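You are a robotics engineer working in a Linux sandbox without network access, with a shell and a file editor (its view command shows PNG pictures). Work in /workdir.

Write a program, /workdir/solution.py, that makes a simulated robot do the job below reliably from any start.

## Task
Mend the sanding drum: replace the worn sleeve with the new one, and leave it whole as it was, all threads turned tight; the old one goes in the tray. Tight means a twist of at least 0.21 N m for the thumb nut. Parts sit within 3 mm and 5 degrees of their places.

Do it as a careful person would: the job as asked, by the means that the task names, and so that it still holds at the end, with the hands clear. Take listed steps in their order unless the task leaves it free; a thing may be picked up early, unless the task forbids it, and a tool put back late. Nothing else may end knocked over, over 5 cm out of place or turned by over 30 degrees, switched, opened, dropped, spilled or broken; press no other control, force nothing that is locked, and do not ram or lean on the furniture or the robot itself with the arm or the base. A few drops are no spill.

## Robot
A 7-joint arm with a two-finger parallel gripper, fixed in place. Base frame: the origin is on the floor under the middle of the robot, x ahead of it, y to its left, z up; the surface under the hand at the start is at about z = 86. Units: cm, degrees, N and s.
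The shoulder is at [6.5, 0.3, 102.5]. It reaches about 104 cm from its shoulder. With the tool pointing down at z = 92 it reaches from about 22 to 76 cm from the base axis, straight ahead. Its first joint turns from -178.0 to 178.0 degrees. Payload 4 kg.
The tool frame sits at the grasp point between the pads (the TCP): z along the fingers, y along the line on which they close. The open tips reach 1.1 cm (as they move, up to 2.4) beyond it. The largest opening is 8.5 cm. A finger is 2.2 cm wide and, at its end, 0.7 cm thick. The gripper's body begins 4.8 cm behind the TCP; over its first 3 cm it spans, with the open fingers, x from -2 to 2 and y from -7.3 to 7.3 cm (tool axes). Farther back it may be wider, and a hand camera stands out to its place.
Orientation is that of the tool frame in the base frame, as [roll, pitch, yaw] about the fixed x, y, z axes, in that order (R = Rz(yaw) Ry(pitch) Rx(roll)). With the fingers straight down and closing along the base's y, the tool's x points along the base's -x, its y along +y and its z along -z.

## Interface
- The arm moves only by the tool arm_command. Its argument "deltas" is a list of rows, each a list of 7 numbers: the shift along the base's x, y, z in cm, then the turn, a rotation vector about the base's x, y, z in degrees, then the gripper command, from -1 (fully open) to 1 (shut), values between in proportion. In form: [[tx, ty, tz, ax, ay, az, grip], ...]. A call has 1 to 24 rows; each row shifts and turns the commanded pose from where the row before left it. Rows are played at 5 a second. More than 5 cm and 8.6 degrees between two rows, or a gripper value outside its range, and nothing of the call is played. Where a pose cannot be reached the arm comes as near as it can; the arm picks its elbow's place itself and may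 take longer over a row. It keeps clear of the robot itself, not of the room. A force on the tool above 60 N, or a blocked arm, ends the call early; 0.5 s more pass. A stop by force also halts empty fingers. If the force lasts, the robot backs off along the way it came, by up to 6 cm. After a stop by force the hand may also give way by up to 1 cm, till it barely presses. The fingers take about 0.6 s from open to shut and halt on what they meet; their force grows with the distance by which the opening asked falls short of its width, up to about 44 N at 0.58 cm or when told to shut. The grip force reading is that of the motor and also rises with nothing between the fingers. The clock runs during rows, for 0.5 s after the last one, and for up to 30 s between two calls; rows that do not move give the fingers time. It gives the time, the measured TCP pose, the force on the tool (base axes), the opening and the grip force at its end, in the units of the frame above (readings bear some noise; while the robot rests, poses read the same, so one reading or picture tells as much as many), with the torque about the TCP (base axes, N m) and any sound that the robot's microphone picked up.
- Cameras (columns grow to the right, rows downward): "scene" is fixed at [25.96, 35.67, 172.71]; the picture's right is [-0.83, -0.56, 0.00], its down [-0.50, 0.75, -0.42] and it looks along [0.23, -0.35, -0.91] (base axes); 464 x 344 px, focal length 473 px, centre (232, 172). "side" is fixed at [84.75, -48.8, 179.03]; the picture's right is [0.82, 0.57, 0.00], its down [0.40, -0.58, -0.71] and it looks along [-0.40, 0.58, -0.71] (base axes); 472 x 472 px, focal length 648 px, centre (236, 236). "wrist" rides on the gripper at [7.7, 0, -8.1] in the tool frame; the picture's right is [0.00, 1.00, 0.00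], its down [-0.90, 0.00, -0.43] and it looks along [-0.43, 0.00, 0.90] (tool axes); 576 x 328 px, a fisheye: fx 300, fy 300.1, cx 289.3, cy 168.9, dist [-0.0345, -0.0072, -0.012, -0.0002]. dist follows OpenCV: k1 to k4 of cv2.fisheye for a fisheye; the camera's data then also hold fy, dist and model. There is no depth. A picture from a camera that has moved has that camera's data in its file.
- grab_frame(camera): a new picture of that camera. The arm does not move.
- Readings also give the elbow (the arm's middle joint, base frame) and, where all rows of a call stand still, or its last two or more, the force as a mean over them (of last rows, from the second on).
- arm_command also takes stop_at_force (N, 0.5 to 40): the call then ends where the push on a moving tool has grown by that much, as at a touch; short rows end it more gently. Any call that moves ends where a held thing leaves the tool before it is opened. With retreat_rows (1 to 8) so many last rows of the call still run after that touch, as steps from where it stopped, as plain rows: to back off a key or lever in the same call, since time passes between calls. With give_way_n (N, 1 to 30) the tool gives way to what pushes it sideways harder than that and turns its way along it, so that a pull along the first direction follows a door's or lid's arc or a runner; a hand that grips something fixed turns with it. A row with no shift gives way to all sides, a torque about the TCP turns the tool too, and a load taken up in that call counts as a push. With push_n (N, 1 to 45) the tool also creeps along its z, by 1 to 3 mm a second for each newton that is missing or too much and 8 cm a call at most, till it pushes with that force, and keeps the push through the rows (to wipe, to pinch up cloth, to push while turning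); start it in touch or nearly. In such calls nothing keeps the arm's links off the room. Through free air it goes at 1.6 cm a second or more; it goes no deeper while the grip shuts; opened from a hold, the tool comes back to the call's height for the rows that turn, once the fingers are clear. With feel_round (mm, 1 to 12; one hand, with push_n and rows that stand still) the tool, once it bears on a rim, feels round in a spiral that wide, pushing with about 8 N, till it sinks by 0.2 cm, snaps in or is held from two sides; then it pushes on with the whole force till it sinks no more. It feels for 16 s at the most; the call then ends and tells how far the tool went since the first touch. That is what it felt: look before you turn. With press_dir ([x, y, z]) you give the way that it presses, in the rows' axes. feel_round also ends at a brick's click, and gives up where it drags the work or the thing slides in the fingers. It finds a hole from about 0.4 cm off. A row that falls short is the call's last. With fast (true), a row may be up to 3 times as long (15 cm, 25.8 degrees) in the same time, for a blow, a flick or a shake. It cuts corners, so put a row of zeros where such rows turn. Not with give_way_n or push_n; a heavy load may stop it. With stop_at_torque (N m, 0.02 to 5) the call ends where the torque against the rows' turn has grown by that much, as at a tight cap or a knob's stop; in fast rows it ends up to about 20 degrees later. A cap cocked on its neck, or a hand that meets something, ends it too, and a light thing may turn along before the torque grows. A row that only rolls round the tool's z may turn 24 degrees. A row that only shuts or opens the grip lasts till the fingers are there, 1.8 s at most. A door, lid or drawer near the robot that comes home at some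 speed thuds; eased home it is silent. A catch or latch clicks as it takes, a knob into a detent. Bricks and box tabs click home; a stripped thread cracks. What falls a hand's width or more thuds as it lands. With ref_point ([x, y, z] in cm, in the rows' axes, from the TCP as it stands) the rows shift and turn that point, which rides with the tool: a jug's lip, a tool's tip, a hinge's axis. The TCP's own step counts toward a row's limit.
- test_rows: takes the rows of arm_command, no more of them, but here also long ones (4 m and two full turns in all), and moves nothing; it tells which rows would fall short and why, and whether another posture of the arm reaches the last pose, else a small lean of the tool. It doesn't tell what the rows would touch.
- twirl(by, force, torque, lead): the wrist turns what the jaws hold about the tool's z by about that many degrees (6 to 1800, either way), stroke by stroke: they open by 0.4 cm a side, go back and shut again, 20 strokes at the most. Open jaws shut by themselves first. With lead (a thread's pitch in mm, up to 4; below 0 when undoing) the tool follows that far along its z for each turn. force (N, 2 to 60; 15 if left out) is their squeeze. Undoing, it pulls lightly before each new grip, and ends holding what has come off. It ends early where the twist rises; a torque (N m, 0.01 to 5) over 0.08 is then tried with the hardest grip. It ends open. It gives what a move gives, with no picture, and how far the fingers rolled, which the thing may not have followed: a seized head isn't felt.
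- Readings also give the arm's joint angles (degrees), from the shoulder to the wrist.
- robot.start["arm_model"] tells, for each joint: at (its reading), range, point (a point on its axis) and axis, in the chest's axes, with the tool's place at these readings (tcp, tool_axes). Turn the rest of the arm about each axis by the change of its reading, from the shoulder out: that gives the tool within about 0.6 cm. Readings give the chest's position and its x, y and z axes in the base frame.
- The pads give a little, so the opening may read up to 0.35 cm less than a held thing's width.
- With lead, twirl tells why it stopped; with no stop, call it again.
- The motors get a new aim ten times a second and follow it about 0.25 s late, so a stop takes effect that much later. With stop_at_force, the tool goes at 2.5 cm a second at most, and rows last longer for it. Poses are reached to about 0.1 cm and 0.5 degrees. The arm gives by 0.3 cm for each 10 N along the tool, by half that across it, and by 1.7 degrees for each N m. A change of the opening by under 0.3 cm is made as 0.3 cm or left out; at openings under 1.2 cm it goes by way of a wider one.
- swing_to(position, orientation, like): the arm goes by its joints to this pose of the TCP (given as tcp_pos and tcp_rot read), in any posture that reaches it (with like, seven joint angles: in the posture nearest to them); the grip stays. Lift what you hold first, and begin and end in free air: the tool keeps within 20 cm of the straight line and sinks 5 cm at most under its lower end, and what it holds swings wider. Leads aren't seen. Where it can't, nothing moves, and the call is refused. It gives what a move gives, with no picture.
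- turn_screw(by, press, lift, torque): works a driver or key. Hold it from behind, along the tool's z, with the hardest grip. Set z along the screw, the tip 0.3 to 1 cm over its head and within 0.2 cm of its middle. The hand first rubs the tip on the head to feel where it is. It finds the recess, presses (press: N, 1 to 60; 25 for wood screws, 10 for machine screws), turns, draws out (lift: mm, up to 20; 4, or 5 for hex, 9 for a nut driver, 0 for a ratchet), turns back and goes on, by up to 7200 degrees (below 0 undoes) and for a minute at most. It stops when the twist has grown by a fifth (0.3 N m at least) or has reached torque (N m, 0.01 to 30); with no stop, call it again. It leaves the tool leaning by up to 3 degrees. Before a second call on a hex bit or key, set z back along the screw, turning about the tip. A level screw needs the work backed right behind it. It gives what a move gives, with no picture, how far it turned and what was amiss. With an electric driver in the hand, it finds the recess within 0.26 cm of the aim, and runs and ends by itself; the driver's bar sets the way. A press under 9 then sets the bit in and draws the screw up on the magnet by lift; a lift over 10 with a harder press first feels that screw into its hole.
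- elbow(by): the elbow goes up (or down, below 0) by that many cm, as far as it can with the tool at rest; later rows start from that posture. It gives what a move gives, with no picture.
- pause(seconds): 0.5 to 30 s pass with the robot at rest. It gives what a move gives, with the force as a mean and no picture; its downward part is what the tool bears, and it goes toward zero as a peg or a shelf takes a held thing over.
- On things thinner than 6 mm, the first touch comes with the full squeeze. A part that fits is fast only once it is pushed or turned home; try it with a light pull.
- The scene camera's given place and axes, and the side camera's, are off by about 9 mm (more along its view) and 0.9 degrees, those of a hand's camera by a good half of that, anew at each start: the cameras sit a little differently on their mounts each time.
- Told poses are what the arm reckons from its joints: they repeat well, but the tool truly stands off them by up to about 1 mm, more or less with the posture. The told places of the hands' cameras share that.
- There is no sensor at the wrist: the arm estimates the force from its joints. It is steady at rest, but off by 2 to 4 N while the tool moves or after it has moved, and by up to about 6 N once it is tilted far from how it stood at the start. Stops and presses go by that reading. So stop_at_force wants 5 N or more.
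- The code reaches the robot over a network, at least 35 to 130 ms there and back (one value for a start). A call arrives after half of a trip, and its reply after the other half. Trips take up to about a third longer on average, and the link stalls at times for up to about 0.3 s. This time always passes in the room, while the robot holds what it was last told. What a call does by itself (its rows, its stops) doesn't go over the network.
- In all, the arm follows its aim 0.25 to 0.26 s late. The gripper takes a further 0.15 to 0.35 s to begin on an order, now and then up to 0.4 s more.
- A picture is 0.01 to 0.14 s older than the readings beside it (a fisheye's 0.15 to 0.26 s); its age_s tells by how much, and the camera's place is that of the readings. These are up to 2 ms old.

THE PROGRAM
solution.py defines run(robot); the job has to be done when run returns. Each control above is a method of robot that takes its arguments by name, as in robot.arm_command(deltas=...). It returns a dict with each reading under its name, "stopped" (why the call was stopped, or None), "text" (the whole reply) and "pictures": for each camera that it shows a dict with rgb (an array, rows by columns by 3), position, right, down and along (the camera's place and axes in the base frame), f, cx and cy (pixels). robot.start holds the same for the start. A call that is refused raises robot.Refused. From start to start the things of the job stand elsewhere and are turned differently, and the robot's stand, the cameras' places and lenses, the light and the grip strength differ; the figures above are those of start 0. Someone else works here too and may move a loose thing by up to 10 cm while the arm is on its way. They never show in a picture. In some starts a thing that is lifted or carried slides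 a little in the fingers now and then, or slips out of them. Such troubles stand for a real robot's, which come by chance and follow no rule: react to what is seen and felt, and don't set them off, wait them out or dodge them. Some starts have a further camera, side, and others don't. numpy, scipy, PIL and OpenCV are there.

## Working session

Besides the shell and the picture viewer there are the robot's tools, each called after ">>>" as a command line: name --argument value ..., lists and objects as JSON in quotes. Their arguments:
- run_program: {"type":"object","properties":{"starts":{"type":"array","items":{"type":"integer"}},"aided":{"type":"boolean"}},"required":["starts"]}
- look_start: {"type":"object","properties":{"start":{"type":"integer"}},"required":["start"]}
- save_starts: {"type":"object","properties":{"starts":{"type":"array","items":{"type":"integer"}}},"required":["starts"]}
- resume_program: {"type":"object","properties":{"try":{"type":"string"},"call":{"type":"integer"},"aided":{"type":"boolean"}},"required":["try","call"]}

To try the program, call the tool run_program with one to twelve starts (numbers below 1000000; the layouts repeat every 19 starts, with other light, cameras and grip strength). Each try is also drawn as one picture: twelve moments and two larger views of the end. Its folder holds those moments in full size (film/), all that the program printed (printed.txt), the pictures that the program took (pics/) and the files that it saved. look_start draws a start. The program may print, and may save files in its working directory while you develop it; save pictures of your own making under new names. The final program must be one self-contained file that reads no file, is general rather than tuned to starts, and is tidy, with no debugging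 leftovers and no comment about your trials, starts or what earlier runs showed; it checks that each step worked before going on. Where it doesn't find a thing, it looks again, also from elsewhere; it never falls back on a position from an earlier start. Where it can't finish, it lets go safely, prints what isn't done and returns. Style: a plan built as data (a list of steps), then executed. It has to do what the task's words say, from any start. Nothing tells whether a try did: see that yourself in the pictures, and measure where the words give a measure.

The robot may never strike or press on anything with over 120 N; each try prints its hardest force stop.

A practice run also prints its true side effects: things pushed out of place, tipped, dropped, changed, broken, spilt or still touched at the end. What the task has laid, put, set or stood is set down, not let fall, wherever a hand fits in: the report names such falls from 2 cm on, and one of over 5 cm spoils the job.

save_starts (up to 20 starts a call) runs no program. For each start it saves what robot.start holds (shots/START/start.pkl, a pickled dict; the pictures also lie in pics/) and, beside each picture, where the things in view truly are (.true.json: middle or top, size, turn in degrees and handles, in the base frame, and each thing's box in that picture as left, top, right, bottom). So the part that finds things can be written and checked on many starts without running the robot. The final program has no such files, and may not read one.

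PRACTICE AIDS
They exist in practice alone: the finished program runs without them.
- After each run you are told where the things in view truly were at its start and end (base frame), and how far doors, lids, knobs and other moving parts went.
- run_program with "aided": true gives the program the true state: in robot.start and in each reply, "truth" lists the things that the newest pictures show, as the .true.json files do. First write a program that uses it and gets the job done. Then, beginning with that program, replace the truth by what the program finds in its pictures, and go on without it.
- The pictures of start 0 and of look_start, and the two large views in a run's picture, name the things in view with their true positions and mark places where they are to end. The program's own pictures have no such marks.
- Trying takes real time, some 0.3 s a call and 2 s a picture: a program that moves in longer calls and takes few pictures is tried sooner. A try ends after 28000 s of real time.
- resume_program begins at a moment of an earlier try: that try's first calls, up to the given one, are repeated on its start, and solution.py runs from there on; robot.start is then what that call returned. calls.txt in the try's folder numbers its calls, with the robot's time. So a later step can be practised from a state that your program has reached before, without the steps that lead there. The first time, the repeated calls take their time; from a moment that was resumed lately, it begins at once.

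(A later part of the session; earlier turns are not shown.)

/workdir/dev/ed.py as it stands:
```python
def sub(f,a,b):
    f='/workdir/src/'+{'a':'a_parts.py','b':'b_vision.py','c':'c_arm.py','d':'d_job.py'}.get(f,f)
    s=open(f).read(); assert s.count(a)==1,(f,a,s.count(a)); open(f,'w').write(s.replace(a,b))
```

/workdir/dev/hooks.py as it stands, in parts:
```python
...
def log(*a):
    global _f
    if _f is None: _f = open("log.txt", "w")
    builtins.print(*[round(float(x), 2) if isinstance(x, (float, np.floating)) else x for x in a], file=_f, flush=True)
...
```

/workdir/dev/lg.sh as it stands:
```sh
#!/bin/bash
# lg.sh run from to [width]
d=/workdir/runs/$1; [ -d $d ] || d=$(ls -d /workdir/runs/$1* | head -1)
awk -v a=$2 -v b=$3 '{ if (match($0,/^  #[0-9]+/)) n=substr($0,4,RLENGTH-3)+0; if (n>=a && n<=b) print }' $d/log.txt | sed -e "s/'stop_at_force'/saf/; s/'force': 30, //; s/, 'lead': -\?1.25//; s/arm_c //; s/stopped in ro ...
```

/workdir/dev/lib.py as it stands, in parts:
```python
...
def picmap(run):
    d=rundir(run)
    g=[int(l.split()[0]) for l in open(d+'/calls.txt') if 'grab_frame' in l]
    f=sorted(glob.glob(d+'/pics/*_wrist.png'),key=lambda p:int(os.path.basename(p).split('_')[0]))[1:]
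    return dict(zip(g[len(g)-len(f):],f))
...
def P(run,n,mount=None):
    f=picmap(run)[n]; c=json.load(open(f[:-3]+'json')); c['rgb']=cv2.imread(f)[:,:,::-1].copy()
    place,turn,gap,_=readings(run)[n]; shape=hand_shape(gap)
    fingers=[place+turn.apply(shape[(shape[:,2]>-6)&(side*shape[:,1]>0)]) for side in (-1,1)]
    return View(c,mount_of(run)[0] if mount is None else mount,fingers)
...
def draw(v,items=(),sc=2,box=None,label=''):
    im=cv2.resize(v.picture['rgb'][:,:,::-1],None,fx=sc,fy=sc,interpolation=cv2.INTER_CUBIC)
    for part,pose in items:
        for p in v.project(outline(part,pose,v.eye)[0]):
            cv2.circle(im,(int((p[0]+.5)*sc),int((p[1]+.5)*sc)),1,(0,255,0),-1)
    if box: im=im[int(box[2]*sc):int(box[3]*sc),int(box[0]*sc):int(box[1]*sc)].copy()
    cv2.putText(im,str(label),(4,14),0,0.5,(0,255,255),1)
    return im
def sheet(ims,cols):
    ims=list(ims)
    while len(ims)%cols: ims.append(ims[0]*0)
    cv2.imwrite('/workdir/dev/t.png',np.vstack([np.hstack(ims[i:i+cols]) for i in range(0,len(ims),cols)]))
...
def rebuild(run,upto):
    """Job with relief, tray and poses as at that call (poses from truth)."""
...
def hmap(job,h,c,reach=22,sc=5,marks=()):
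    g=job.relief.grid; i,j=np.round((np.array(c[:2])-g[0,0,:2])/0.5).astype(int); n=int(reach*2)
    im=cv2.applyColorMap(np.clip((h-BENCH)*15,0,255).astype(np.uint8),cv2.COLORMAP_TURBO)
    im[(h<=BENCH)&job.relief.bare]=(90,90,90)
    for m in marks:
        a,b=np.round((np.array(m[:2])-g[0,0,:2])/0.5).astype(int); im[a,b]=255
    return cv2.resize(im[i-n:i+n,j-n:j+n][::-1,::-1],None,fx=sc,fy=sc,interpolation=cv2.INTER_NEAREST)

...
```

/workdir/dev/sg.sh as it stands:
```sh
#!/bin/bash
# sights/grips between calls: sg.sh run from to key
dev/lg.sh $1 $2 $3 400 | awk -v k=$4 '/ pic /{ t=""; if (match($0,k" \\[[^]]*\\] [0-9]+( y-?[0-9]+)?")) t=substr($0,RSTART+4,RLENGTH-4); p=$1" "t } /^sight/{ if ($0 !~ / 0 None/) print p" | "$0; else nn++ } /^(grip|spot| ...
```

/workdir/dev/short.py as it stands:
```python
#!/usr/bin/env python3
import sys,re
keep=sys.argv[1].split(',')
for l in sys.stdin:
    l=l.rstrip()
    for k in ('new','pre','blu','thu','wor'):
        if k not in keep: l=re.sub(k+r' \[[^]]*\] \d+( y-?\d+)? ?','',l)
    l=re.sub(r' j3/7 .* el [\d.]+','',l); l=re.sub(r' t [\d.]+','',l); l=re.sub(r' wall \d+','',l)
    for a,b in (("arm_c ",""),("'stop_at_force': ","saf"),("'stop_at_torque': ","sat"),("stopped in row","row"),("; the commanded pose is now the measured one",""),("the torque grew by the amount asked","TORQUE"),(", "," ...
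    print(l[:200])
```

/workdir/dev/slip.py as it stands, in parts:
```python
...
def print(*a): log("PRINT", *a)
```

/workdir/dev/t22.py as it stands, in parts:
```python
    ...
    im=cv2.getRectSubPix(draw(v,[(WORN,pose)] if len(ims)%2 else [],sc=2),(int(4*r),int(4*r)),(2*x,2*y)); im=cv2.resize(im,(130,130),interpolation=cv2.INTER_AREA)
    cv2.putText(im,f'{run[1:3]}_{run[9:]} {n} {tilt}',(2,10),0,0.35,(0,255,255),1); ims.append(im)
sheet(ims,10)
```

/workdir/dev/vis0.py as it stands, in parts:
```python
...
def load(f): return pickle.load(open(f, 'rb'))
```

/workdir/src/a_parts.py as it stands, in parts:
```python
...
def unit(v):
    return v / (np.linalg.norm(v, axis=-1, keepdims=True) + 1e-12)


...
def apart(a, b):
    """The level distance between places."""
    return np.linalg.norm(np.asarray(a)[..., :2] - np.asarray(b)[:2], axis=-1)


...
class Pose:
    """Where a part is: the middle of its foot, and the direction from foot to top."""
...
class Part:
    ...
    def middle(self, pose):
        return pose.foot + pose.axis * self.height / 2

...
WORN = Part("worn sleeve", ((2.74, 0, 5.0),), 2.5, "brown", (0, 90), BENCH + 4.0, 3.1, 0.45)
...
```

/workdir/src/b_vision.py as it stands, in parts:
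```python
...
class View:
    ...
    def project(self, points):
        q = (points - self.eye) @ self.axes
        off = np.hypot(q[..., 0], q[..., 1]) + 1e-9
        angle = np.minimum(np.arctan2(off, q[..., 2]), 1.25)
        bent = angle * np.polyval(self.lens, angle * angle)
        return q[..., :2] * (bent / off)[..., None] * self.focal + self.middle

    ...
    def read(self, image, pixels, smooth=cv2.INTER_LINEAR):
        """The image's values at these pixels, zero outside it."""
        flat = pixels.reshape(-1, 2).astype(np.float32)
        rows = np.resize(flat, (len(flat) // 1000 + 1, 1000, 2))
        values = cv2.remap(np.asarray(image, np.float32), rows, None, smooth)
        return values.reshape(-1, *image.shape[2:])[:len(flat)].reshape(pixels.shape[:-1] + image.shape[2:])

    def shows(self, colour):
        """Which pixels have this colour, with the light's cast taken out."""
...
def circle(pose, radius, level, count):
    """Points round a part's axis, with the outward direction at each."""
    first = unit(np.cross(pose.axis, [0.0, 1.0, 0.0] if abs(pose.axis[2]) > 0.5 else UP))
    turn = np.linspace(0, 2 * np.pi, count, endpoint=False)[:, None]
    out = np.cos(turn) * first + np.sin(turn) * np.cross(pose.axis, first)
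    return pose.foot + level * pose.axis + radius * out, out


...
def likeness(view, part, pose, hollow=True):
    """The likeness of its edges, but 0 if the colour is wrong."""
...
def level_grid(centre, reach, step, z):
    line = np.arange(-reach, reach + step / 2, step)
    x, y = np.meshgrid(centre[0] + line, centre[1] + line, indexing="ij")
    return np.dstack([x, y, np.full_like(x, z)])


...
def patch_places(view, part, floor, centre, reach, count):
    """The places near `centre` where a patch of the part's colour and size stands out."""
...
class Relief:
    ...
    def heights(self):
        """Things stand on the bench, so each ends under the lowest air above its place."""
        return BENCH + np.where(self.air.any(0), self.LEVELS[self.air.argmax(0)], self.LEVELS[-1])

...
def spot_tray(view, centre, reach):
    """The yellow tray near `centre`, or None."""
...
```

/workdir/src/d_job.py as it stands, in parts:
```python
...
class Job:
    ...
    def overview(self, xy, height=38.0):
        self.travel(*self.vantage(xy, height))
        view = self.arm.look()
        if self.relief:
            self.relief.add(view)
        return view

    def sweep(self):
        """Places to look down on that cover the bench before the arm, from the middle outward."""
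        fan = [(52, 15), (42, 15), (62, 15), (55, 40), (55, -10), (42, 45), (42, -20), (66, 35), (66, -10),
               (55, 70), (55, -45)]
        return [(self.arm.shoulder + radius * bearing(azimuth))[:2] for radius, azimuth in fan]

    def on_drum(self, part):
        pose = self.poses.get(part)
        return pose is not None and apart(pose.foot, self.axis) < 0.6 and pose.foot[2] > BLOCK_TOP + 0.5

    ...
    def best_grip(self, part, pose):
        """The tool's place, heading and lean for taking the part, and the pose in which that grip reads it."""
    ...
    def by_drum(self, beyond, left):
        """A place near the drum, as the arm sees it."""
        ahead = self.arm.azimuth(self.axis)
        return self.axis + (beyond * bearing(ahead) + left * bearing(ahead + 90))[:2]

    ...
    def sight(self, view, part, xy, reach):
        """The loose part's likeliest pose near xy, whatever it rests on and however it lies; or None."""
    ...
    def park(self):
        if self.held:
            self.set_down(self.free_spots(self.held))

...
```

View /workdir/dev/t.png

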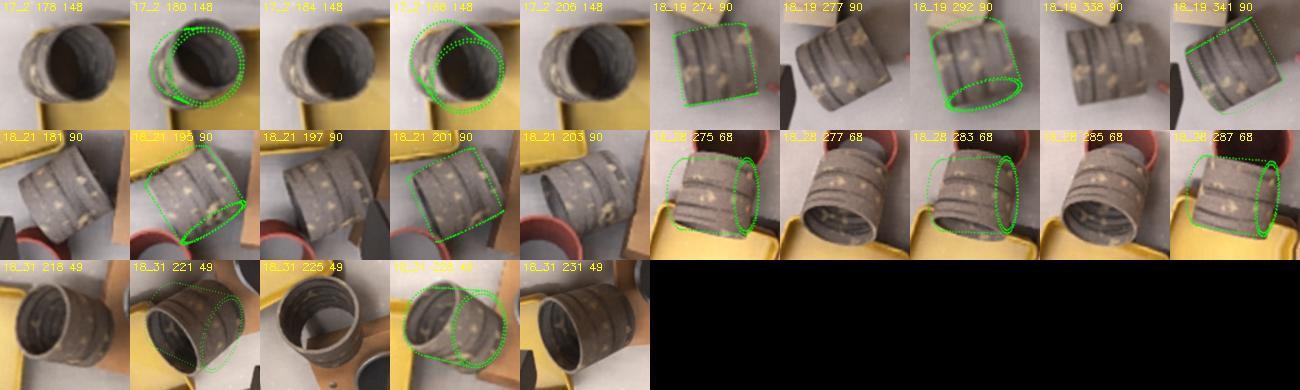

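```bash
cd /workdir/dev; cat > t23.py <<'E'
from lib import *
data=pickle.load(open('worn.pkl','rb'))
ims=[]
for run,n,c,tilt,yaw in [d for d in data if 20<d[3]<160][::2]+[d for d in data if not 20<d[3]<160][::6]:
    v=P(run,n)
    px=v.project(np.vstack([circle(Pose(c,unit(v.eye-c)),r,0,int(20*r))[0] for r in (.4,.8,1.2,1.6,2,2.3)]))
    hue=(np.degrees(np.arctan2(-v.tint[...,1],v.tint[...,0]))+60)%360-60; sat=np.hypot(v.tint[...,0],v.tint[...,1])
    busy=cv2.GaussianBlur(v.slope,(0,0),2.5)
    q=lambda im:np.percentile(v.read(im,px,cv2.INTER_NEAREST),[10,50,90])
    print(run[-7:],n,tilt,'hue',q(hue).round(),'sat',q(sat),'light',q(v.light),'busy',(q(busy)*100).round(1),'bench busy',(np.median(busy)*100).round(1))
E
python3 t23.py
```

```text
_start2 178 148 hue [37. 49. 63.] sat [0.04 0.08 0.27] light [-1.8  -1.29 -0.27] busy [ 3.5  7.3 18.6] bench busy 1.1
_start2 184 148 hue [39. 49. 60.] sat [0.04 0.09 0.25] light [-1.81 -1.37 -0.28] busy [ 2.9  7.2 18.3] bench busy 1.2
_start2 206 148 hue [39. 50. 62.] sat [0.04 0.09 0.27] light [-1.79 -1.26 -0.27] busy [ 3.4  7.  18.1] bench busy 1.1
start19 277 90 hue [23. 40. 66.] sat [0.02 0.05 0.11] light [-0.69 -0.44 -0.24] busy [1.6 3.4 6. ] bench busy 0.8
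start19 338 90 hue [31. 38. 55.] sat [0.06 0.08 0.12] light [-0.79 -0.6  -0.44] busy [2.2 4.4 6.5] bench busy 0.7
start21 181 90 hue [20. 43. 62.] sat [0.01 0.04 0.09] light [-0.5  -0.32 -0.18] busy [1.8 3.7 7.4] bench busy 1.4
start21 197 90 hue [30. 39. 51.] sat [0.04 0.06 0.11] light [-0.77 -0.57 -0.39] busy [1.9 3.6 7.3] bench busy 1.0
start21 203 90 hue [31. 42. 59.] sat [0.04 0.06 0.11] light [-0.65 -0.36 -0.21] busy [2.4 4.7 8. ] bench busy 1.0
start28 277 68 hue [31. 38. 53.] sat [0.06 0.09 0.14] light [-1.07 -0.57 -0.35] busy [ 2.6  6.1 10.8] bench busy 1.3
start28 285 68 hue [31. 37. 58.] sat [0.06 0.09 0.15] light [-1.1  -0.62 -0.37] busy [ 3.1  6.6 10.5] bench busy 1.3
start31 218 49 hue [32. 41. 52.] sat [0.06 0.13 0.2 ] light [-1.33 -1.09 -0.64] busy [ 2.5  4.8 11.7] bench busy 1.3
start31 225 49 hue [19. 41. 61.] sat [0.01 0.08 0.28] light [-1.55 -1.05 -0.5 ] busy [ 2.3  5.2 12.7] bench busy 1.6
start31 231 49 hue [35. 42. 50.] sat [0.07 0.17 0.26] light [-1.55 -1.25 -0.95] busy [1.8 3.8 8.7] bench busy 1.5
_start0 188 0 hue [45. 54. 70.] sat [0.13 0.23 0.34] light [-1.93 -1.33 -0.5 ] busy [2.7 5.1 9.8] bench busy 1.5
_start0 174 0 hue [54. 66. 70.] sat [0.25 0.3  0.37] light [-1.63 -0.66 -0.27] busy [ 2.   8.1 14.6] bench busy 1.1
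_start7 168 0 hue [60. 71. 73.] sat [0.2  0.24 0.31] light [-1.65 -0.6  -0.29] busy [ 1.5  7.6 12.8] bench busy 1.1
start17 181 0 hue [55. 66. 70.] sat [0.21 0.27 0.36] light [-1.62 -0.62 -0.23] busy [ 1.8  7.8 14.2] bench busy 0.7
start19 212 0 hue [ 28.  50. 235.] sat [0.02 0.09 0.16] light [-1.95 -1.64 -0.51] busy [ 2.4  3.9 11.7] bench busy 1.6
start28 183 0 hue [54. 66. 69.] sat [0.24 0.28 0.35] light [-1.75 -0.87 -0.4 ] busy [ 1.7  6.6 11.5] bench busy 1.3
start29 279 180 hue [ 17.  44. 237.] sat [0.02 0.08 0.18] light [-1.74 -1.07 -0.39] busy [ 4.4  8.2 14.8] bench busy 1.5
```

```bash
cd /workdir/dev; python3 - <<'E'
from ed import sub
sub('b','"brown": ((30, 90), (0.08, 0.6), (-9, -0.45)),','"mottled": ((12, 90), (0.025, 0.5), (-9, -0.12)),')
sub('a','"brown"','"mottled"')
sub('b','''            self.masks[colour] = (''','''            if colour == "mottled":
                mask &= cv2.GaussianBlur(self.slope, (0, 0), 2.5) > 0.017
            self.masks[colour] = (''')
E
cat > t24.py <<'E'
from lib import *
import lib
data=pickle.load(open('worn.pkl','rb'))
ims=[]
class J: pass
sel=[d for d in data if 20<d[3]<160]+[d for d in data if not 20<d[3]<160][::8]
jobs={}
last=[]
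lib.log=lambda *a:last.append(a)
for run,n,c,tilt,yaw in sel:
    if run not in jobs: jobs[run]=rebuild(run,40)
    job=jobs[run]; job.fallen={WORN}; v=P(run,n); t0=time.time()
    far=v.eye[2]>112
    pose=job.sight(v,WORN,v.eye[:2] if far else c[:2]+[.5,.5],22 if far else 1.5)
    print(run[-7:],n,tilt,'far' if far else 'near','%.2f'%last[-1][3],pose and (WORN.middle(pose)-c,round(pose.tilt)),'%.0fs'%(time.time()-t0),flush=True)
    x,y=v.project(c); r=300*5.5/np.linalg.norm(v.eye-c)
    im=draw(v,[(WORN,pose)] if pose else [],sc=2); mk=cv2.resize(v.shows('mottled'),None,fx=2,fy=2)>0.5; im[mk,0]=200
    im=cv2.getRectSubPix(im,(int(4*r),int(4*r)),(2*x,2*y)); im=cv2.resize(im,(160,160),interpolation=cv2.INTER_AREA)
    cv2.putText(im,f'{run[1:3]}_{run[9:]} {n} {tilt}',(2,10),0,0.35,(0,255,255),1); ims.append(im)
sheet(ims,8)
E
python3 t24.py
```

```text
_start2 178 148 far 0.73 (array([ 0.35, -0.11, -1.42]), 26) 7s
_start2 180 148 far 0.79 (array([-0.05, -0.03,  0.06]), 30) 7s
_start2 184 148 far 0.79 (array([ 0.36, -0.88, -1.1 ]), 0) 1s
_start2 188 148 far 0.76 (array([ 0.05, -0.05,  0.3 ]), 30) 5s
_start2 206 148 far 0.75 (array([ 0.41, -0.13, -1.19]), 26) 6s
start19 274 90 far 0.70 (array([0.04, 0.12, 0.27]), 92) 6s
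start19 277 90 near 0.00 None 1s
start19 292 90 far 0.59 (array([ 0.15,  0.08, -0.06]), 90) 5s
start19 338 90 far 0.68 (array([ 0.12,  0.09, -0.06]), 90) 5s
start19 341 90 near 0.49 (array([ 0.82, -0.39, -0.82]), 90) 1s
start21 181 90 far 0.59 (array([  8.14, -20.05,  -0.71]), 27) 4s
start21 195 90 far 0.42 (array([ 1.21, -1.21, -0.06]), 90) 5s
start21 197 90 far 0.53 (array([ 0.17, -0.05,  0.34]), 90) 5s
start21 201 90 far 0.63 (array([ 0.16, -0.15, -0.06]), 90) 5s
start21 203 90 far 0.60 (array([ 0.13, -0.13, -0.06]), 90) 4s
start28 275 68 far 0.47 (array([ 5.5 , -0.91, -2.2 ]), 0) 5s
start28 277 68 far 0.51 (array([-1.07, -0.04, -1.8 ]), 0) 4s
start28 283 68 far 0.43 (array([ 0.1 , -0.14, -0.05]), 55) 5s
start28 285 68 far 0.60 (array([-0.1 , -0.03, -0.49]), 51) 4s
start28 287 68 far 0.53 (array([-0.61, -0.14, -0.49]), 58) 4s
start31 218 49 far 0.73 (array([-0.11,  0.04, -0.07]), 51) 5s
start31 221 49 near 0.59 (array([ 0.02, -0.26,  0.02]), 26) 1s
start31 225 49 near 0.00 None 1s
start31 228 49 far 0.77 (array([-0.24,  0.03,  0.08]), 50) 5s
start31 231 49 near 0.64 (array([-0.06,  0.06,  0.03]), 53) 2s
_start0 188 0 near 0.88 (array([0.09, 0.01, 0.  ]), 0) 0s
start11 170 0 far 0.88 (array([-0.05, -0.06,  0.  ]), 0) 2s
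start15 195 0 far 0.89 (array([-0.06,  0.09,  0.  ]), 0) 1s
start19 212 0 near 0.88 (array([ 0.1 , -0.03,  0.  ]), 0) 0s
start28 240 0 far 0.80 (array([-0.05, -0.14,  0.  ]), 0) 1s
start31 252 0 near 0.90 (array([-0.11, -0.01,  0.  ]), 0) 0s
```

View /workdir/dev/t.png

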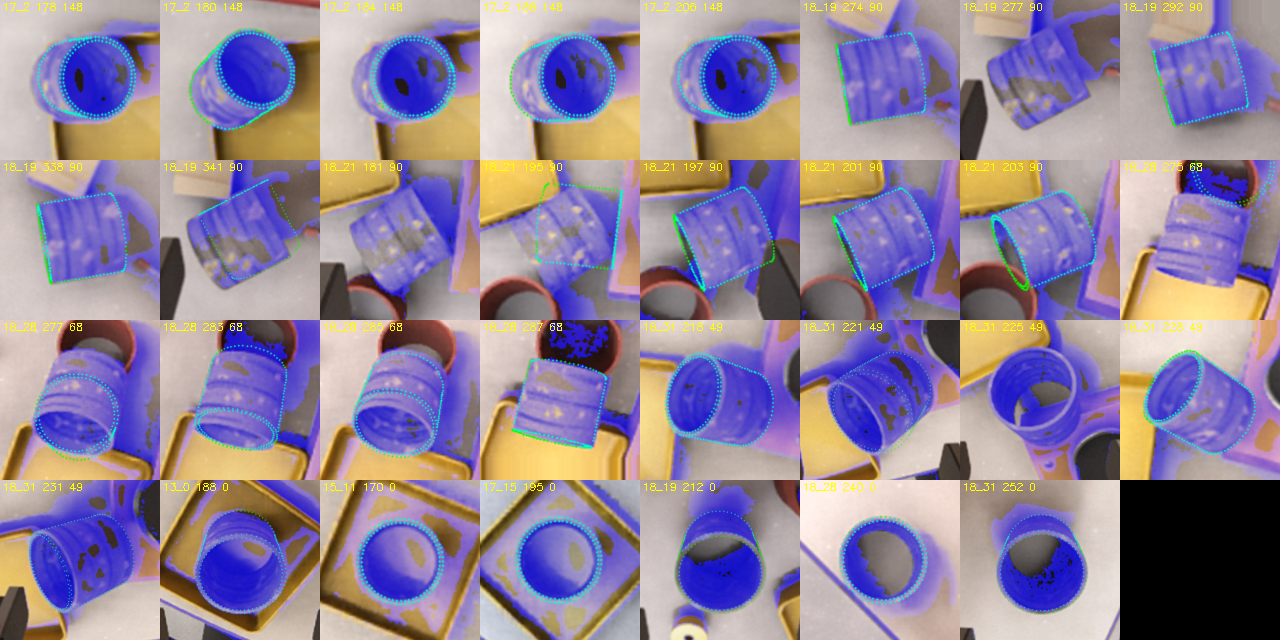

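```bash
cd /workdir/dev; python3 - <<'E'
from ed import sub
sub('b','''                mask &= cv2.GaussianBlur(self.slope, (0, 0), 2.5) > 0.017
''','''                detail = abs(self.light - cv2.GaussianBlur(self.light, (0, 0), 1.5))
                mask &= cv2.GaussianBlur(np.minimum(detail, 0.03), (0, 0), 2.5) > 0.011
''')
sub('b','''            places = patch_places(view, part, floor, centre, reach, count // 2)
''','''            places = patch_places(view, part, floor, centre, reach, count // 2) + [centre[:2]] * (reach < 3)
''')
sub('b','level_grid((0, 0), 0.35 * part.radius, 0.07 * part.radius, 0)','level_grid((0, 0), 0.49 * part.radius, 0.07 * part.radius, 0)')
E
python3 t24.py | cut -c1-70 | sed 's/array//; s/  */ /g' | paste - - 
```

```text
_start2 178 148 far 0.73 (([ 0.35, -0.11, -1.42]), 26) 6s	_start2 180 148 far 0.79 (([-0.05, -0.03, 0.06]), 30) 6s
_start2 184 148 far 0.79 (([ 0.36, -0.88, -1.1 ]), 0) 2s	_start2 188 148 far 0.76 (([ 0.05, -0.05, 0.3 ]), 30) 7s
_start2 206 148 far 0.77 (([ 0.18, -0.04, 0.2 ]), 30) 7s	start19 274 90 far 0.70 (([0.04, 0.12, 0.27]), 92) 7s
start19 277 90 near 0.72 (([ 0.05, 0.1 , -0.11]), 89) 3s	start19 292 90 far 0.59 (([ 0.15, 0.08, -0.06]), 90) 6s
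start19 338 90 far 0.68 (([ 0.12, 0.09, -0.06]), 90) 6s	start19 341 90 near 0.73 (([ 0.09, 0.09, -0.06]), 90) 1s
start21 181 90 far 0.50 (([ 7.77, -19.59, 0.39]), 26) 5s	start21 195 90 far 0.00 None 5s
start21 197 90 far 0.00 None 4s	start21 201 90 far 0.60 (([ 0.14, -0.13, 0.16]), 91) 4s
start21 203 90 far 0.60 (([ 0.13, -0.13, -0.06]), 90) 4s	start28 275 68 far 0.00 None 4s
start28 277 68 far 0.51 (([-1.07, -0.04, -1.8 ]), 0) 4s	start28 283 68 far 0.46 (([ 0.03, -0.21, -0.6 ]), 54) 4s
start28 285 68 far 0.47 (([-1.24, -0.17, -0.9 ]), 1) 4s	start28 287 68 far 0.59 (([-0.61, -0.13, -0.44]), 59) 4s
start31 218 49 far 0.72 (([-0.11, 0.06, 0. ]), 51) 4s	start31 221 49 near 0.77 (([-0.07, 0.03, 0.02]), 51) 2s
start31 225 49 near 0.76 (([-0.22, -0.3 , -0.48]), 51) 2s	start31 228 49 far 0.70 (([-0.21, 0.05, 0.01]), 54) 4s
start31 231 49 near 0.64 (([-0.06, 0.06, 0.02]), 53) 2s	_start0 188 0 near 0.88 (([0.09, 0.01, 0. ]), 0) 0s
start11 170 0 far 0.88 (([-0.05, -0.06, 0. ]), 0) 1s	start15 195 0 far 0.89 (([-0.06, 0.09, 0. ]), 0) 1s
start19 212 0 near 0.88 (([ 0.1 , -0.03, 0. ]), 0) 0s	start28 240 0 far 0.80 (([-0.05, -0.14, 0. ]), 0) 1s
start31 252 0 near 0.90 (([-0.11, -0.01, 0. ]), 0) 0s	
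```

View /workdir/dev/t.png

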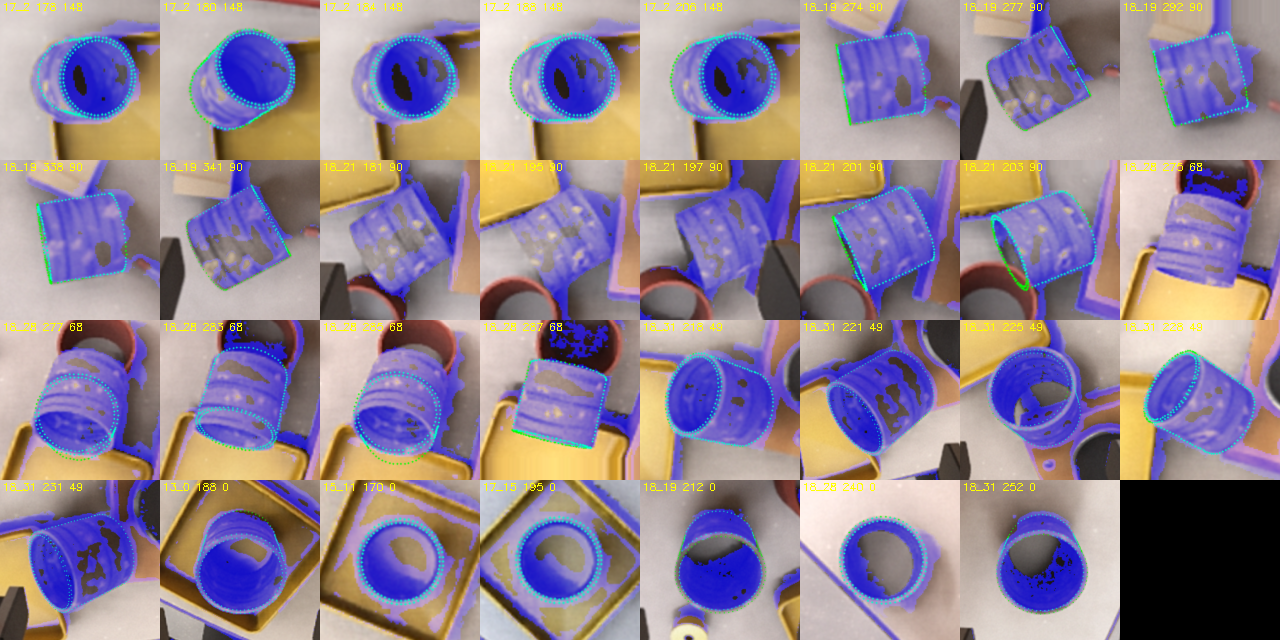

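```bash
cd /workdir/dev; python3 - <<'E'
from ed import sub
sub('b','''                mask &= cv2.GaussianBlur(np.minimum''','''                mask |= (measures[1] < 0.06) & (self.light < -0.05)
                mask &= cv2.GaussianBlur(np.minimum''')
sub('b','''(apart(grid, centre) < reach + size), grid, 0.25, count)''','''(apart(grid, centre) < reach + size), grid, 0.18, count)''')
E
python3 t24.py | cut -c1-70 | sed 's/array//; s/  */ /g' | paste - - | sed -n 3,13p
```

```text
_start2 206 148 far 0.75 (([ 0.41, -0.13, -1.19]), 26) 4s	start19 274 90 far 0.70 (([0.04, 0.12, 0.27]), 92) 4s
start19 277 90 near 0.72 (([ 0.05, 0.1 , -0.11]), 89) 2s	start19 292 90 far 0.59 (([ 0.15, 0.08, -0.06]), 90) 4s
start19 338 90 far 0.68 (([ 0.12, 0.09, -0.06]), 90) 4s	start19 341 90 near 0.73 (([ 0.09, 0.09, -0.06]), 90) 0s
start21 181 90 far 0.51 (([ 0.47, 0.19, -0.06]), 90) 4s	start21 195 90 far 0.00 None 4s
start21 197 90 far 0.53 (([ 0.17, -0.05, 0.34]), 90) 4s	start21 201 90 far 0.60 (([ 0.15, -0.13, 0.15]), 91) 4s
start21 203 90 far 0.60 (([ 0.13, -0.13, -0.06]), 90) 4s	start28 275 68 far 0.48 (([ 3.17, -22.14, -1.75]), 33) 4s
start28 277 68 far 0.51 (([-1.07, -0.04, -1.8 ]), 0) 4s	start28 283 68 far 0.46 (([ 0.03, -0.21, -0.6 ]), 54) 4s
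start28 285 68 far 0.48 (([ 0.21, 0.16, -1.38]), 56) 4s	start28 287 68 far 0.59 (([-0.61, -0.13, -0.43]), 59) 4s
start31 218 49 far 0.72 (([-0.11, 0.04, -0.07]), 51) 4s	start31 221 49 near 0.77 (([-0.07, 0.03, 0.02]), 51) 2s
start31 225 49 near 0.63 (([-0.11, 1.3 , -1.2 ]), 0) 2s	start31 228 49 far 0.70 (([-0.21, 0.05, 0.01]), 54) 4s
start31 231 49 near 0.64 (([-0.06, 0.06, 0.02]), 53) 2s	_start0 188 0 near 0.88 (([0.09, 0.01, 0. ]), 0) 0s
```

```bash
cd /workdir; dev/sg.sh 018_start27 178 300 wor | head -24; echo; dev/sg.sh 018_start29 270 470 wor | awk 'NR<8 || /grip|PRINT|spot/'; echo; dev/sg.sh 018_start31 215 420 wor | head -20;  dev/lg.sh 018_start31 404 412 260 | dev/short.py wor
```

```text
DROP worn sleeve [-5.49 15.57 10.21]
PRINT put the worn sleeve in the tray: the arm did not arrive (the held thing left the tool)
#182 [61.9, 29.4, 88.9] 0 | 22 0.85 ([61.84, 29.3 , 88.9 ]), 0, 0)
#185 [61.9, 29.4, 88.9] 0 | 1.5 0.92 ([61.8 , 29.33, 88.9 ]), 0, 0)
grip [61.8 29.33 91.53] 42.74 0 0.0
PRINT put the worn sleeve in the tray: the tray is not in sight
PRINT put the worn sleeve in the tray: the arm did not arrive (row 24: the held thing left the tool; the commanded pose is now the
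#282 [54.5, -16.3, 2.7] 90 y-100 | 22 0.44 ([49.52, 13.33, 88.74]), 90, 35)
#295 [54.5, -16.3, 2.7] 90 y-100 | 22 0.48 ([46.74, 47.42, 89.03]), 49, 0)

DROP worn sleeve [-3.79 8.07 19.49]
PRINT put the worn sleeve in the tray: the arm did not arrive (the held thing left the tool)
#275 [54.0, 19.9, 88.5] 180 y-2 | 22 0.44 ([29.39, -6.72, 89.43]), 51, 69)
#279 [54.0, 19.9, 88.5] 180 y-2 | 22 0.83 ([53.88, 19.77, 88.5 ]), 0, 0)
#285 [54.0, 19.9, 88.5] 180 y-2 | 22 0.43 ([45.52, -4.09, 89.97]), 52, 64)
#291 [54.0, 19.9, 88.5] 180 y-2 | 22 0.85 ([53.86, 19.81, 88.5 ]), 0, 0)
#297 [54.0, 19.9, 88.5] 180 y-2 | 22 0.49 ([53.95, 19.92, 88.1 ]), 5, 38)
PRINT put the worn sleeve in the tray: the worn sleeve is not to be seen within reach
PRINT put the worn sleeve in the tray: something is in the way

DROP worn sleeve [-4.24 8.22 19.44]
PRINT put the worn sleeve in the tray: the arm did not arrive (the held thing left the tool)
#218 [48.8, 9.5, 89.7] 49 y-106 | 22 0.54 ([48.63, 10.3 , 88.5 ]), 0, 0)
#221 [48.8, 9.5, 89.7] 49 y-106 | 1.5 0.5 ([48.63, 9.3 , 89.7 ]), 52, 90)
#228 [48.8, 9.5, 89.7] 49 y-106 | 22 0.45 ([48.57, 8.64, 88.93]), 49, 90)
#231 [48.8, 9.5, 89.7] 49 y-106 | 12 0.56 ([48.92, 8.54, 89.26]), 27, 34)
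grip [48.94 8.91 90.53] -94.34 16 26.69
spot [45.32 37.95 86. ] -76.03 -1.67 -1.67
#252 [46.0, 36.6, 88.5] 0 | 1.5 0.9 ([45.89, 36.59, 88.5 ]), 0, 0)
#256 [46.0, 36.6, 88.5] 0 | 1.5 0.94 ([45.91, 36.57, 88.5 ]), 0, 0)
grip [45.91 36.57 91.13] -47.52 0 0.0
PRINT put the worn sleeve in the tray: the tray is not in sight
PRINT put the worn sleeve in the tray: the tray is not in sight
PRINT put the worn sleeve in the tray: the tray is not in sight
PRINT put the worn sleeve in the tray: the tray is not in sight
PRINT put the worn sleeve in the tray: the tray is not in sight
spot [59.32 -18.55 86. ] -169.17 0.67 0.67
PRINT set down what is held: the arm did not arrive (it fell short)
spot [57.32 -17.05 86. ] -138.37 0.83 0.83
PRINT Not done: put the worn sleeve in the tray; put on the new sleeve; put back the pressure plate; put back the blue collar; sta
 #404 [38.48,-21.39,113.24] [9.8,-25.1,-23.8] F [4.2,1.2,-1.1] Tz -0.1 gap 5.4 13.3
 #405 [41.76,-35.93,113.22] [9.7,-25.2,-43.8] F [3.3,2.3,-1.9] Tz -0.02 gap 5.4 13.7
 #406 pic wor [42.5,-36.7,110.9] 25 y-80
PRINT put the worn sleeve in the tray: the tray is not in sight
> set_down 
spot [ 59.32 -18.55 86. ] -169.17 0.67 0.67
 #407 [58.74,-18.11,105.15] [0,-0.6,-167.9] F [0.6,-0.1,-0.5] Tz 0.13 gap 5.4 13.6
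 #408 {saf: 12} [58.73,-18.14,94.53] [0,-0.6,-167.9] F [2.4,1.6,0.0] Tz 0.17 gap 5.4 13.2
 #409 pic wor [58.7,-18.1,92.0] 0
hold worn sleeve steady 0.81 [ 0.03 -0.05 -0. ] free 0.82 [ 0.06 -0.05 -0.05] 0.27 foot [ 58.74 -18.13 89.39]
 #410 [58.71,-17.99,94.59] [-9.7,-1.0,-167.9] F [2.6,1.1,-2.1] Tz 0.14 gap 5.4 13.2
PRINT set down what is held: the arm did not arrive (it fell short)
> set_down 
spot [ 57.32 -17.05 86. ] -138.37 0.83 0.83
 #411 [58.74,-18.06,105.21] [-9.7,-1.0,-167.9] F [1.5,-0.1,-1.8] Tz 0.11 gap 5.4 13.3
 #412 [57.33,-17.05,105.23] [-9.8,-0.9,-137.4] F [1.7,-1.3,-2.3] Tz 0.12 gap 5.4 13.3
```

```bash
cd /workdir; dev/lg.sh 018_start29 276 283 260 | dev/short.py wor; dev/lg.sh 018_start29 450 457 260 | dev/short.py wor; cd dev; python3 - <<'E'
from lib import *
job=rebuild('018_start29',280); job.fallen={WORN}
v=P('018_start29',279); job.tray=spot_tray(v,v.eye[:2],20) or job.tray; print(job.tray, {k.name:p.foot for k,p in job.poses.items()})
try: print(job.best_grip(WORN,job.poses[WORN]))
except Trouble as t: print(t)
sheet([cv2.resize(hmap(job,job.heights(WORN),job.axis,reach=22,sc=4),(328,328)).repeat(1,1), draw(v,sc=1)[:,124:452], draw(P('018_start29',456),sc=1)[:,124:452] if 456 in picmap('018_start29') else draw(v,sc=1)[:,124:452]],3)
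E
```

```text
 #276 [41.97,24.6,107.62] [-0,-24.7,34.2] F [0.7,-2.3,-1.0] Tz 0.17 gap 7.13 0.1
 #277 pic wor [54.0,19.9,88.5] 180 y-2
sight worn sleeve 22 0 None
 #278 [49.21,5.55,107.6] [9.6,-24.7,7.4] F [0.5,-0.5,-0.3] Tz 0.2 gap 7.13 0.1
 #279 pic wor [54.0,19.9,88.5] 180 y-2
sight worn sleeve 22 0.83 (array([53.88,19.77,88.5 ]),0,0)
 #280 [53.74,19.85,105.4] [9.8,0.3,7.4] F [-0.5,-1.6,0.9] Tz 0.19 gap 7.13 0.1
 #281 {saf: 12} [53.82,19.83,97.3] [9.8,0.2,7.4] F [-0.9,0.4,0.5] Tz 0.04 gap 7.13 0.2
 #282 pic wor [54.0,19.9,88.5] 180 y-2
sight worn sleeve 1.5 0 None
sight worn sleeve 12 0 None
 #283 [53.82,19.83,105.38] [9.8,0.2,7.4] F [-0.2,-2.1,-0.7] Tz -0.05 gap 7.13 0.1
 #450 [42.86,13.44,111.97] [9.5,-26.2,42.3] F [1.0,-1.1,0.1] Tz 0.28 gap 7.13 0.1
 #451 [43.04,6.33,110.67] [9.6,-27.4,54.7] F [2.2,-0.7,1.5] Tz 0.24 gap 7.13 0.1
 #452 [43.19,-0.83,109.21] [9.5,-28.5,67.7] F [2.0,-0.7,0.3] Tz 0.36 gap 7.13 0.0
 #453 [43.41,-7.94,107.94] [9.4,-29.6,80.6] F [2.1,-1.2,-0.1] Tz 0.37 gap 7.13 0.2
 #454 [43.58,-15.08,106.54] [9.4,-30.9,93.5] F [1.9,-0.1,-0.2] Tz 0.27 gap 7.13 0.1
 #455 [43.77,-22.09,105.17] [9.4,-31.8,106.0] F [1.0,-0.3,0.4] Tz 0.21 gap 7.13 0.0
 #456 {saf: 12} [43.76,-22.13,99.67] [9.9,-32.0,105.9] F [2.2,0.3,2.7] Tz 0.34 gap 7.13 0.2 row 15: FORCE
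 #457 {saf: 12} [43.74,-22.17,99.64] [-9.9,-32.1,105.7] F [1.2,-0.5,2.3] Tz 0.23 gap 7.13 0.5 row 6: FORCE
PRINT put the worn sleeve in the tray: something is in the way
> put_in_tray worn sleeve
> locate worn sleeve
Tray(middle=array([46.64, 25.69]), heading=67.16634368896484) {'new sleeve': array([59.7, 22.4, 86. ]), 'pressure plate': array([57.9 , -9.  , 85.95]), 'blue collar': array([58.7 , 30.2 , 85.95]), 'thumb nut': array([51.4 , -2.2 , 86.35]), 'worn sleeve': array([54. , 19.9, 86. ])}
[array([54.  , 19.9 , 91.13]), np.float64(22.507894657600954), 0, Pose(foot=array([54. , 19.9, 86. ]), axis=array([0., 0., 1.]))]
```

View /workdir/dev/t.png

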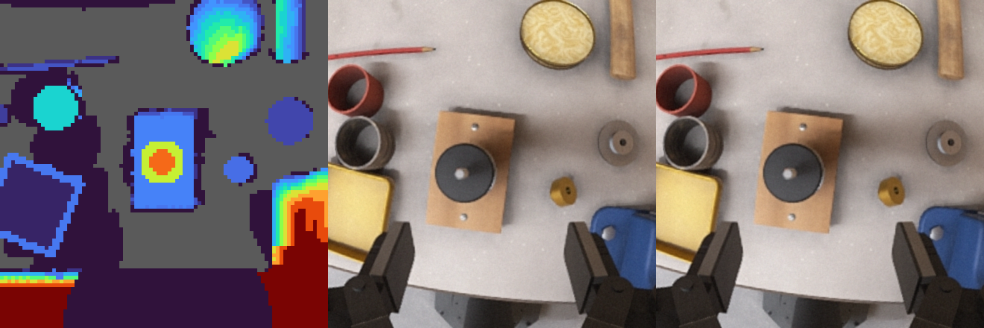

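```bash
cd /workdir/dev; python3 - <<'E'
from ed import sub
sub('d','if part.bore > 1 or apart(xy, self.axis) < 6.5:','if apart(xy, self.axis) < 6.5:')
sub('d','''        if self.on_drum(part):
            self.fallen.discard(part)
''','''        if self.on_drum(part) or part.plain and pose.tilt < 1 and likeness(self.arm.view, part, pose) > 0.8:
            self.fallen.discard(part)
''')
sub('d','''        """Ends with a view of the tray from above, or from short of it where a held part would hide it."""
        short = self.by_drum(-12 if self.held else 0, 0) - self.axis
        for xy in [self.tray.middle, *self.sweep()]:
            tray = spot_tray(self.overview(xy + short), xy, 24)
            if tray and apart(tray.middle, xy) > 4:
                tray = spot_tray(self.overview(tray.middle + short), tray.middle, 12)
            if tray:
                self.tray = tray
                return
''','''        """Ends with a view of the tray from above, or from short of it where a held part would hide it."""
        for xy in [self.tray.middle, *self.sweep()]:
            short = self.by_drum(-12 if self.held else 0, 0) - self.axis
            tray = spot_tray(self.overview(xy + short), xy, 24)
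            if tray and apart(tray.middle, xy) > 4:
                tray = spot_tray(self.overview(tray.middle + short), tray.middle, 12)
            if tray:
                self.tray = tray
                return
            self.park()
''')
E
python3 - <<'E'
from lib import *
job=rebuild('018_start29',280); job.fallen={WORN}
job.sight(P('018_start29',282),WORN,np.array([53.9,19.8]),1.5)
for n in (275,285): v=P('018_start29',n); job.sight(v,WORN,v.eye[:2],22)
job=rebuild('018_start21',170); job.fallen={WORN}; job.poses.pop(WORN)
for n in (181,199,201,209,221,227): v=P('018_start21',n); job.sight(v,WORN,v.eye[:2],22)
E
cd ..; dev/sg.sh 018_start29 91 135 thu; dev/sg.sh 018_start26 380 400 thu; dev/lg.sh 018_start26 392 398 300 | dev/short.py thu
```

```text
sight worn sleeve 1.5 0.7479968755515706 (array([53.98, 19.96, 88.5 ]), 0, 0)
sight worn sleeve 22 0.4696183915755591 (array([53.02, 19.  , 89.46]), 25, -176)
sight worn sleeve 22 0.7627245755359603 (array([53.95, 19.87, 88.5 ]), 0, 0)
sight worn sleeve 22 0.5091447594197998 (array([60.07, 10.79, 88.74]), 90, 127)
sight worn sleeve 22 0.5401665126762021 (array([59.7 , 10.4 , 88.74]), 90, 130)
sight worn sleeve 22 0.6005085636792472 (array([59.75, 10.47, 88.95]), 91, 129)
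sight worn sleeve 22 0.5587625292785299 (array([59.75, 11.19, 87.91]), 88, 126)
sight worn sleeve 22 0 None
sight worn sleeve 22 0 None
DROP thumb nut [-3.36 31.12 18.73]
PRINT take off the thumb nut: the arm did not arrive (the held thing left the tool)
#97 [45.1, 31.3, 87.3] 43 y28 | 22 0.74 ([45.15, 31.26, 87.31]), 44, -46)
#100 [45.1, 31.3, 87.3] 43 y28 | 1.5 0.72 ([45.02, 31.32, 87.14]), 43, -45)
grip [46.58 29.75 88.35] 134.86 55 43.37
PRINT take off the thumb nut: the fingers do not get round the thumb nut
#121 [45.1, 31.3, 87.3] 43 y28 | 1.5 0.72 ([45.04, 31.32, 87.13]), 43, -45)
grip [46.59 29.75 88.35] 134.63 55 42.68
PRINT take off the thumb nut: the fingers do not get round the thumb nut
#387 [56.5, -2.6, 86.9] 0 y57 | 1.5 0.86 ([56.53, -2.79, 86.95]), 0, 0)
grip [56.53 -2.79 88.67] 11.83 0 0.0
PRINT start the thumb nut on its thread: the thumb nut has turned in the fingers
spot [63.47 17.82 86. ] 107.22 0.38 0.38
 #392 pic thu [56.5,-2.8,87.0] 1 y57 
 #393 [56.64,-2.87,90.12] [0,-0.2,11.8] F [0.0,1.4,-1.9] Tz -0.29 gap 3.0 28.5
 #394 pic thu [56.5,-2.8,88.4] 1 y57 
hold thumb nut steady 0.73 [ 0.01 -0.01 -0. ] free 0.73 [ 0.01 -0.01 -0.01] 0.09 foot [56.48 -3.02 87.47]
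> thread_on thumb nut 
 #395 [56.64,-2.86,105.23] [9.9,-0.2,11.7] F [-0.1,0.4,-0.8] Tz -0.29 gap 3.0 28.5
 #396 [57.69,7.78,105.21] [9.9,-0.1,128.4] F [-0.8,0.7,0.2] Tz -0.27 gap 3.0 29.7
 #397 pic thu [57.8,7.7,103.5] 0 y173 
hold thumb nut SLID 0.45 [-0.02 -0.  -0. ] free 0.77 [-0.13 -0.1 -0.06] 0.38 foot [ 57.91  7.53 102.62]
PRINT start the thumb nut on its thread: the thumb nut has turned in the fingers
> start_nut
 #398 pic thu [57.8,7.7,103.5] 0 y173 
hold thumb nut steady 0.77 [ 0.  -0.01 -0. ] free 0.77 [-0.02 -0.01 0.02] 0.56 foot [ 57.9  7.53 102.62]
> set_down 
spot [63.47 17.82 86. ] 107.22 0.38 0.38
```

```bash
cd /workdir; python3 - <<'E'
import glob,re,numpy as np,collections
np.set_printoptions(suppress=True,precision=2,linewidth=170)
A=collections.defaultdict(list); H=collections.defaultdict(list); G=collections.defaultdict(list)
for f in glob.glob('runs/01[5-8]_*/log.txt'):
    last={}
    for l in open(f):
        if re.match(r'  #\d+ pic',l): last={k:(eval(c),int(t)) for k,c,t in re.findall(r'(\w+) (\[.*?\]) (\d+)',l)}
        m=re.match(r'on drum (\w\w\w).* (\S+) (\S+)$',l)
        if m and last.get(m[1]) and last[m[1]][0][2]<92: A[m[1]].append(float(m[2]))
        m=re.match(r'sight (\w\w\w).* 1.5 (\S+) (None|.*\[(.*)\].*)$',l)
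        if m and m[1] in last and last[m[1]][1]<3 and last[m[1]][0][2]<89: H[m[1]].append(float(m[2]))
        m=re.match(r'hold (\w\w\w).* (steady|SLID) (\S+) .* free (\S+)',l)
        if m: G[m[1]].append(max(float(m[3]),float(m[4])))
print('absent',{k:sorted(v)[::-1][:6] for k,v in A.items()})
for k,v in H.items(): print('close',k,len(v),sum(x==0 for x in v),np.percentile([x for x in v if x],[0,5,25,50]))
for k,v in G.items(): print('hold',k,len(v),np.percentile(v,[0,2,5,25,50]))
E
```

```text
absent {'wor': [0.47, 0.44, 0.43, 0.42, 0.4, 0.4], 'blu': [0.0, 0.0], 'thu': [0.08, 0.07, 0.07, 0.06, 0.06, 0.0], 'new': [0.0]}
close thu 134 48 [0.55 0.72 0.81 0.85]
close blu 75 1 [0.82 0.83 0.86 0.88]
close pre 76 2 [0.52 0.57 0.63 0.73]
close new 47 4 [0.86 0.89 0.92 0.94]
close wor 9 0 [0.86 0.87 0.88 0.9 ]
hold thu 164 [0.59 0.64 0.65 0.7  0.73]
hold blu 140 [0.57 0.59 0.61 0.65 0.68]
hold pre 160 [0.44 0.47 0.48 0.53 0.57]
hold wor 56 [0.71 0.73 0.74 0.77 0.81]
hold new 89 [0.64 0.78 0.78 0.82 0.83]
```

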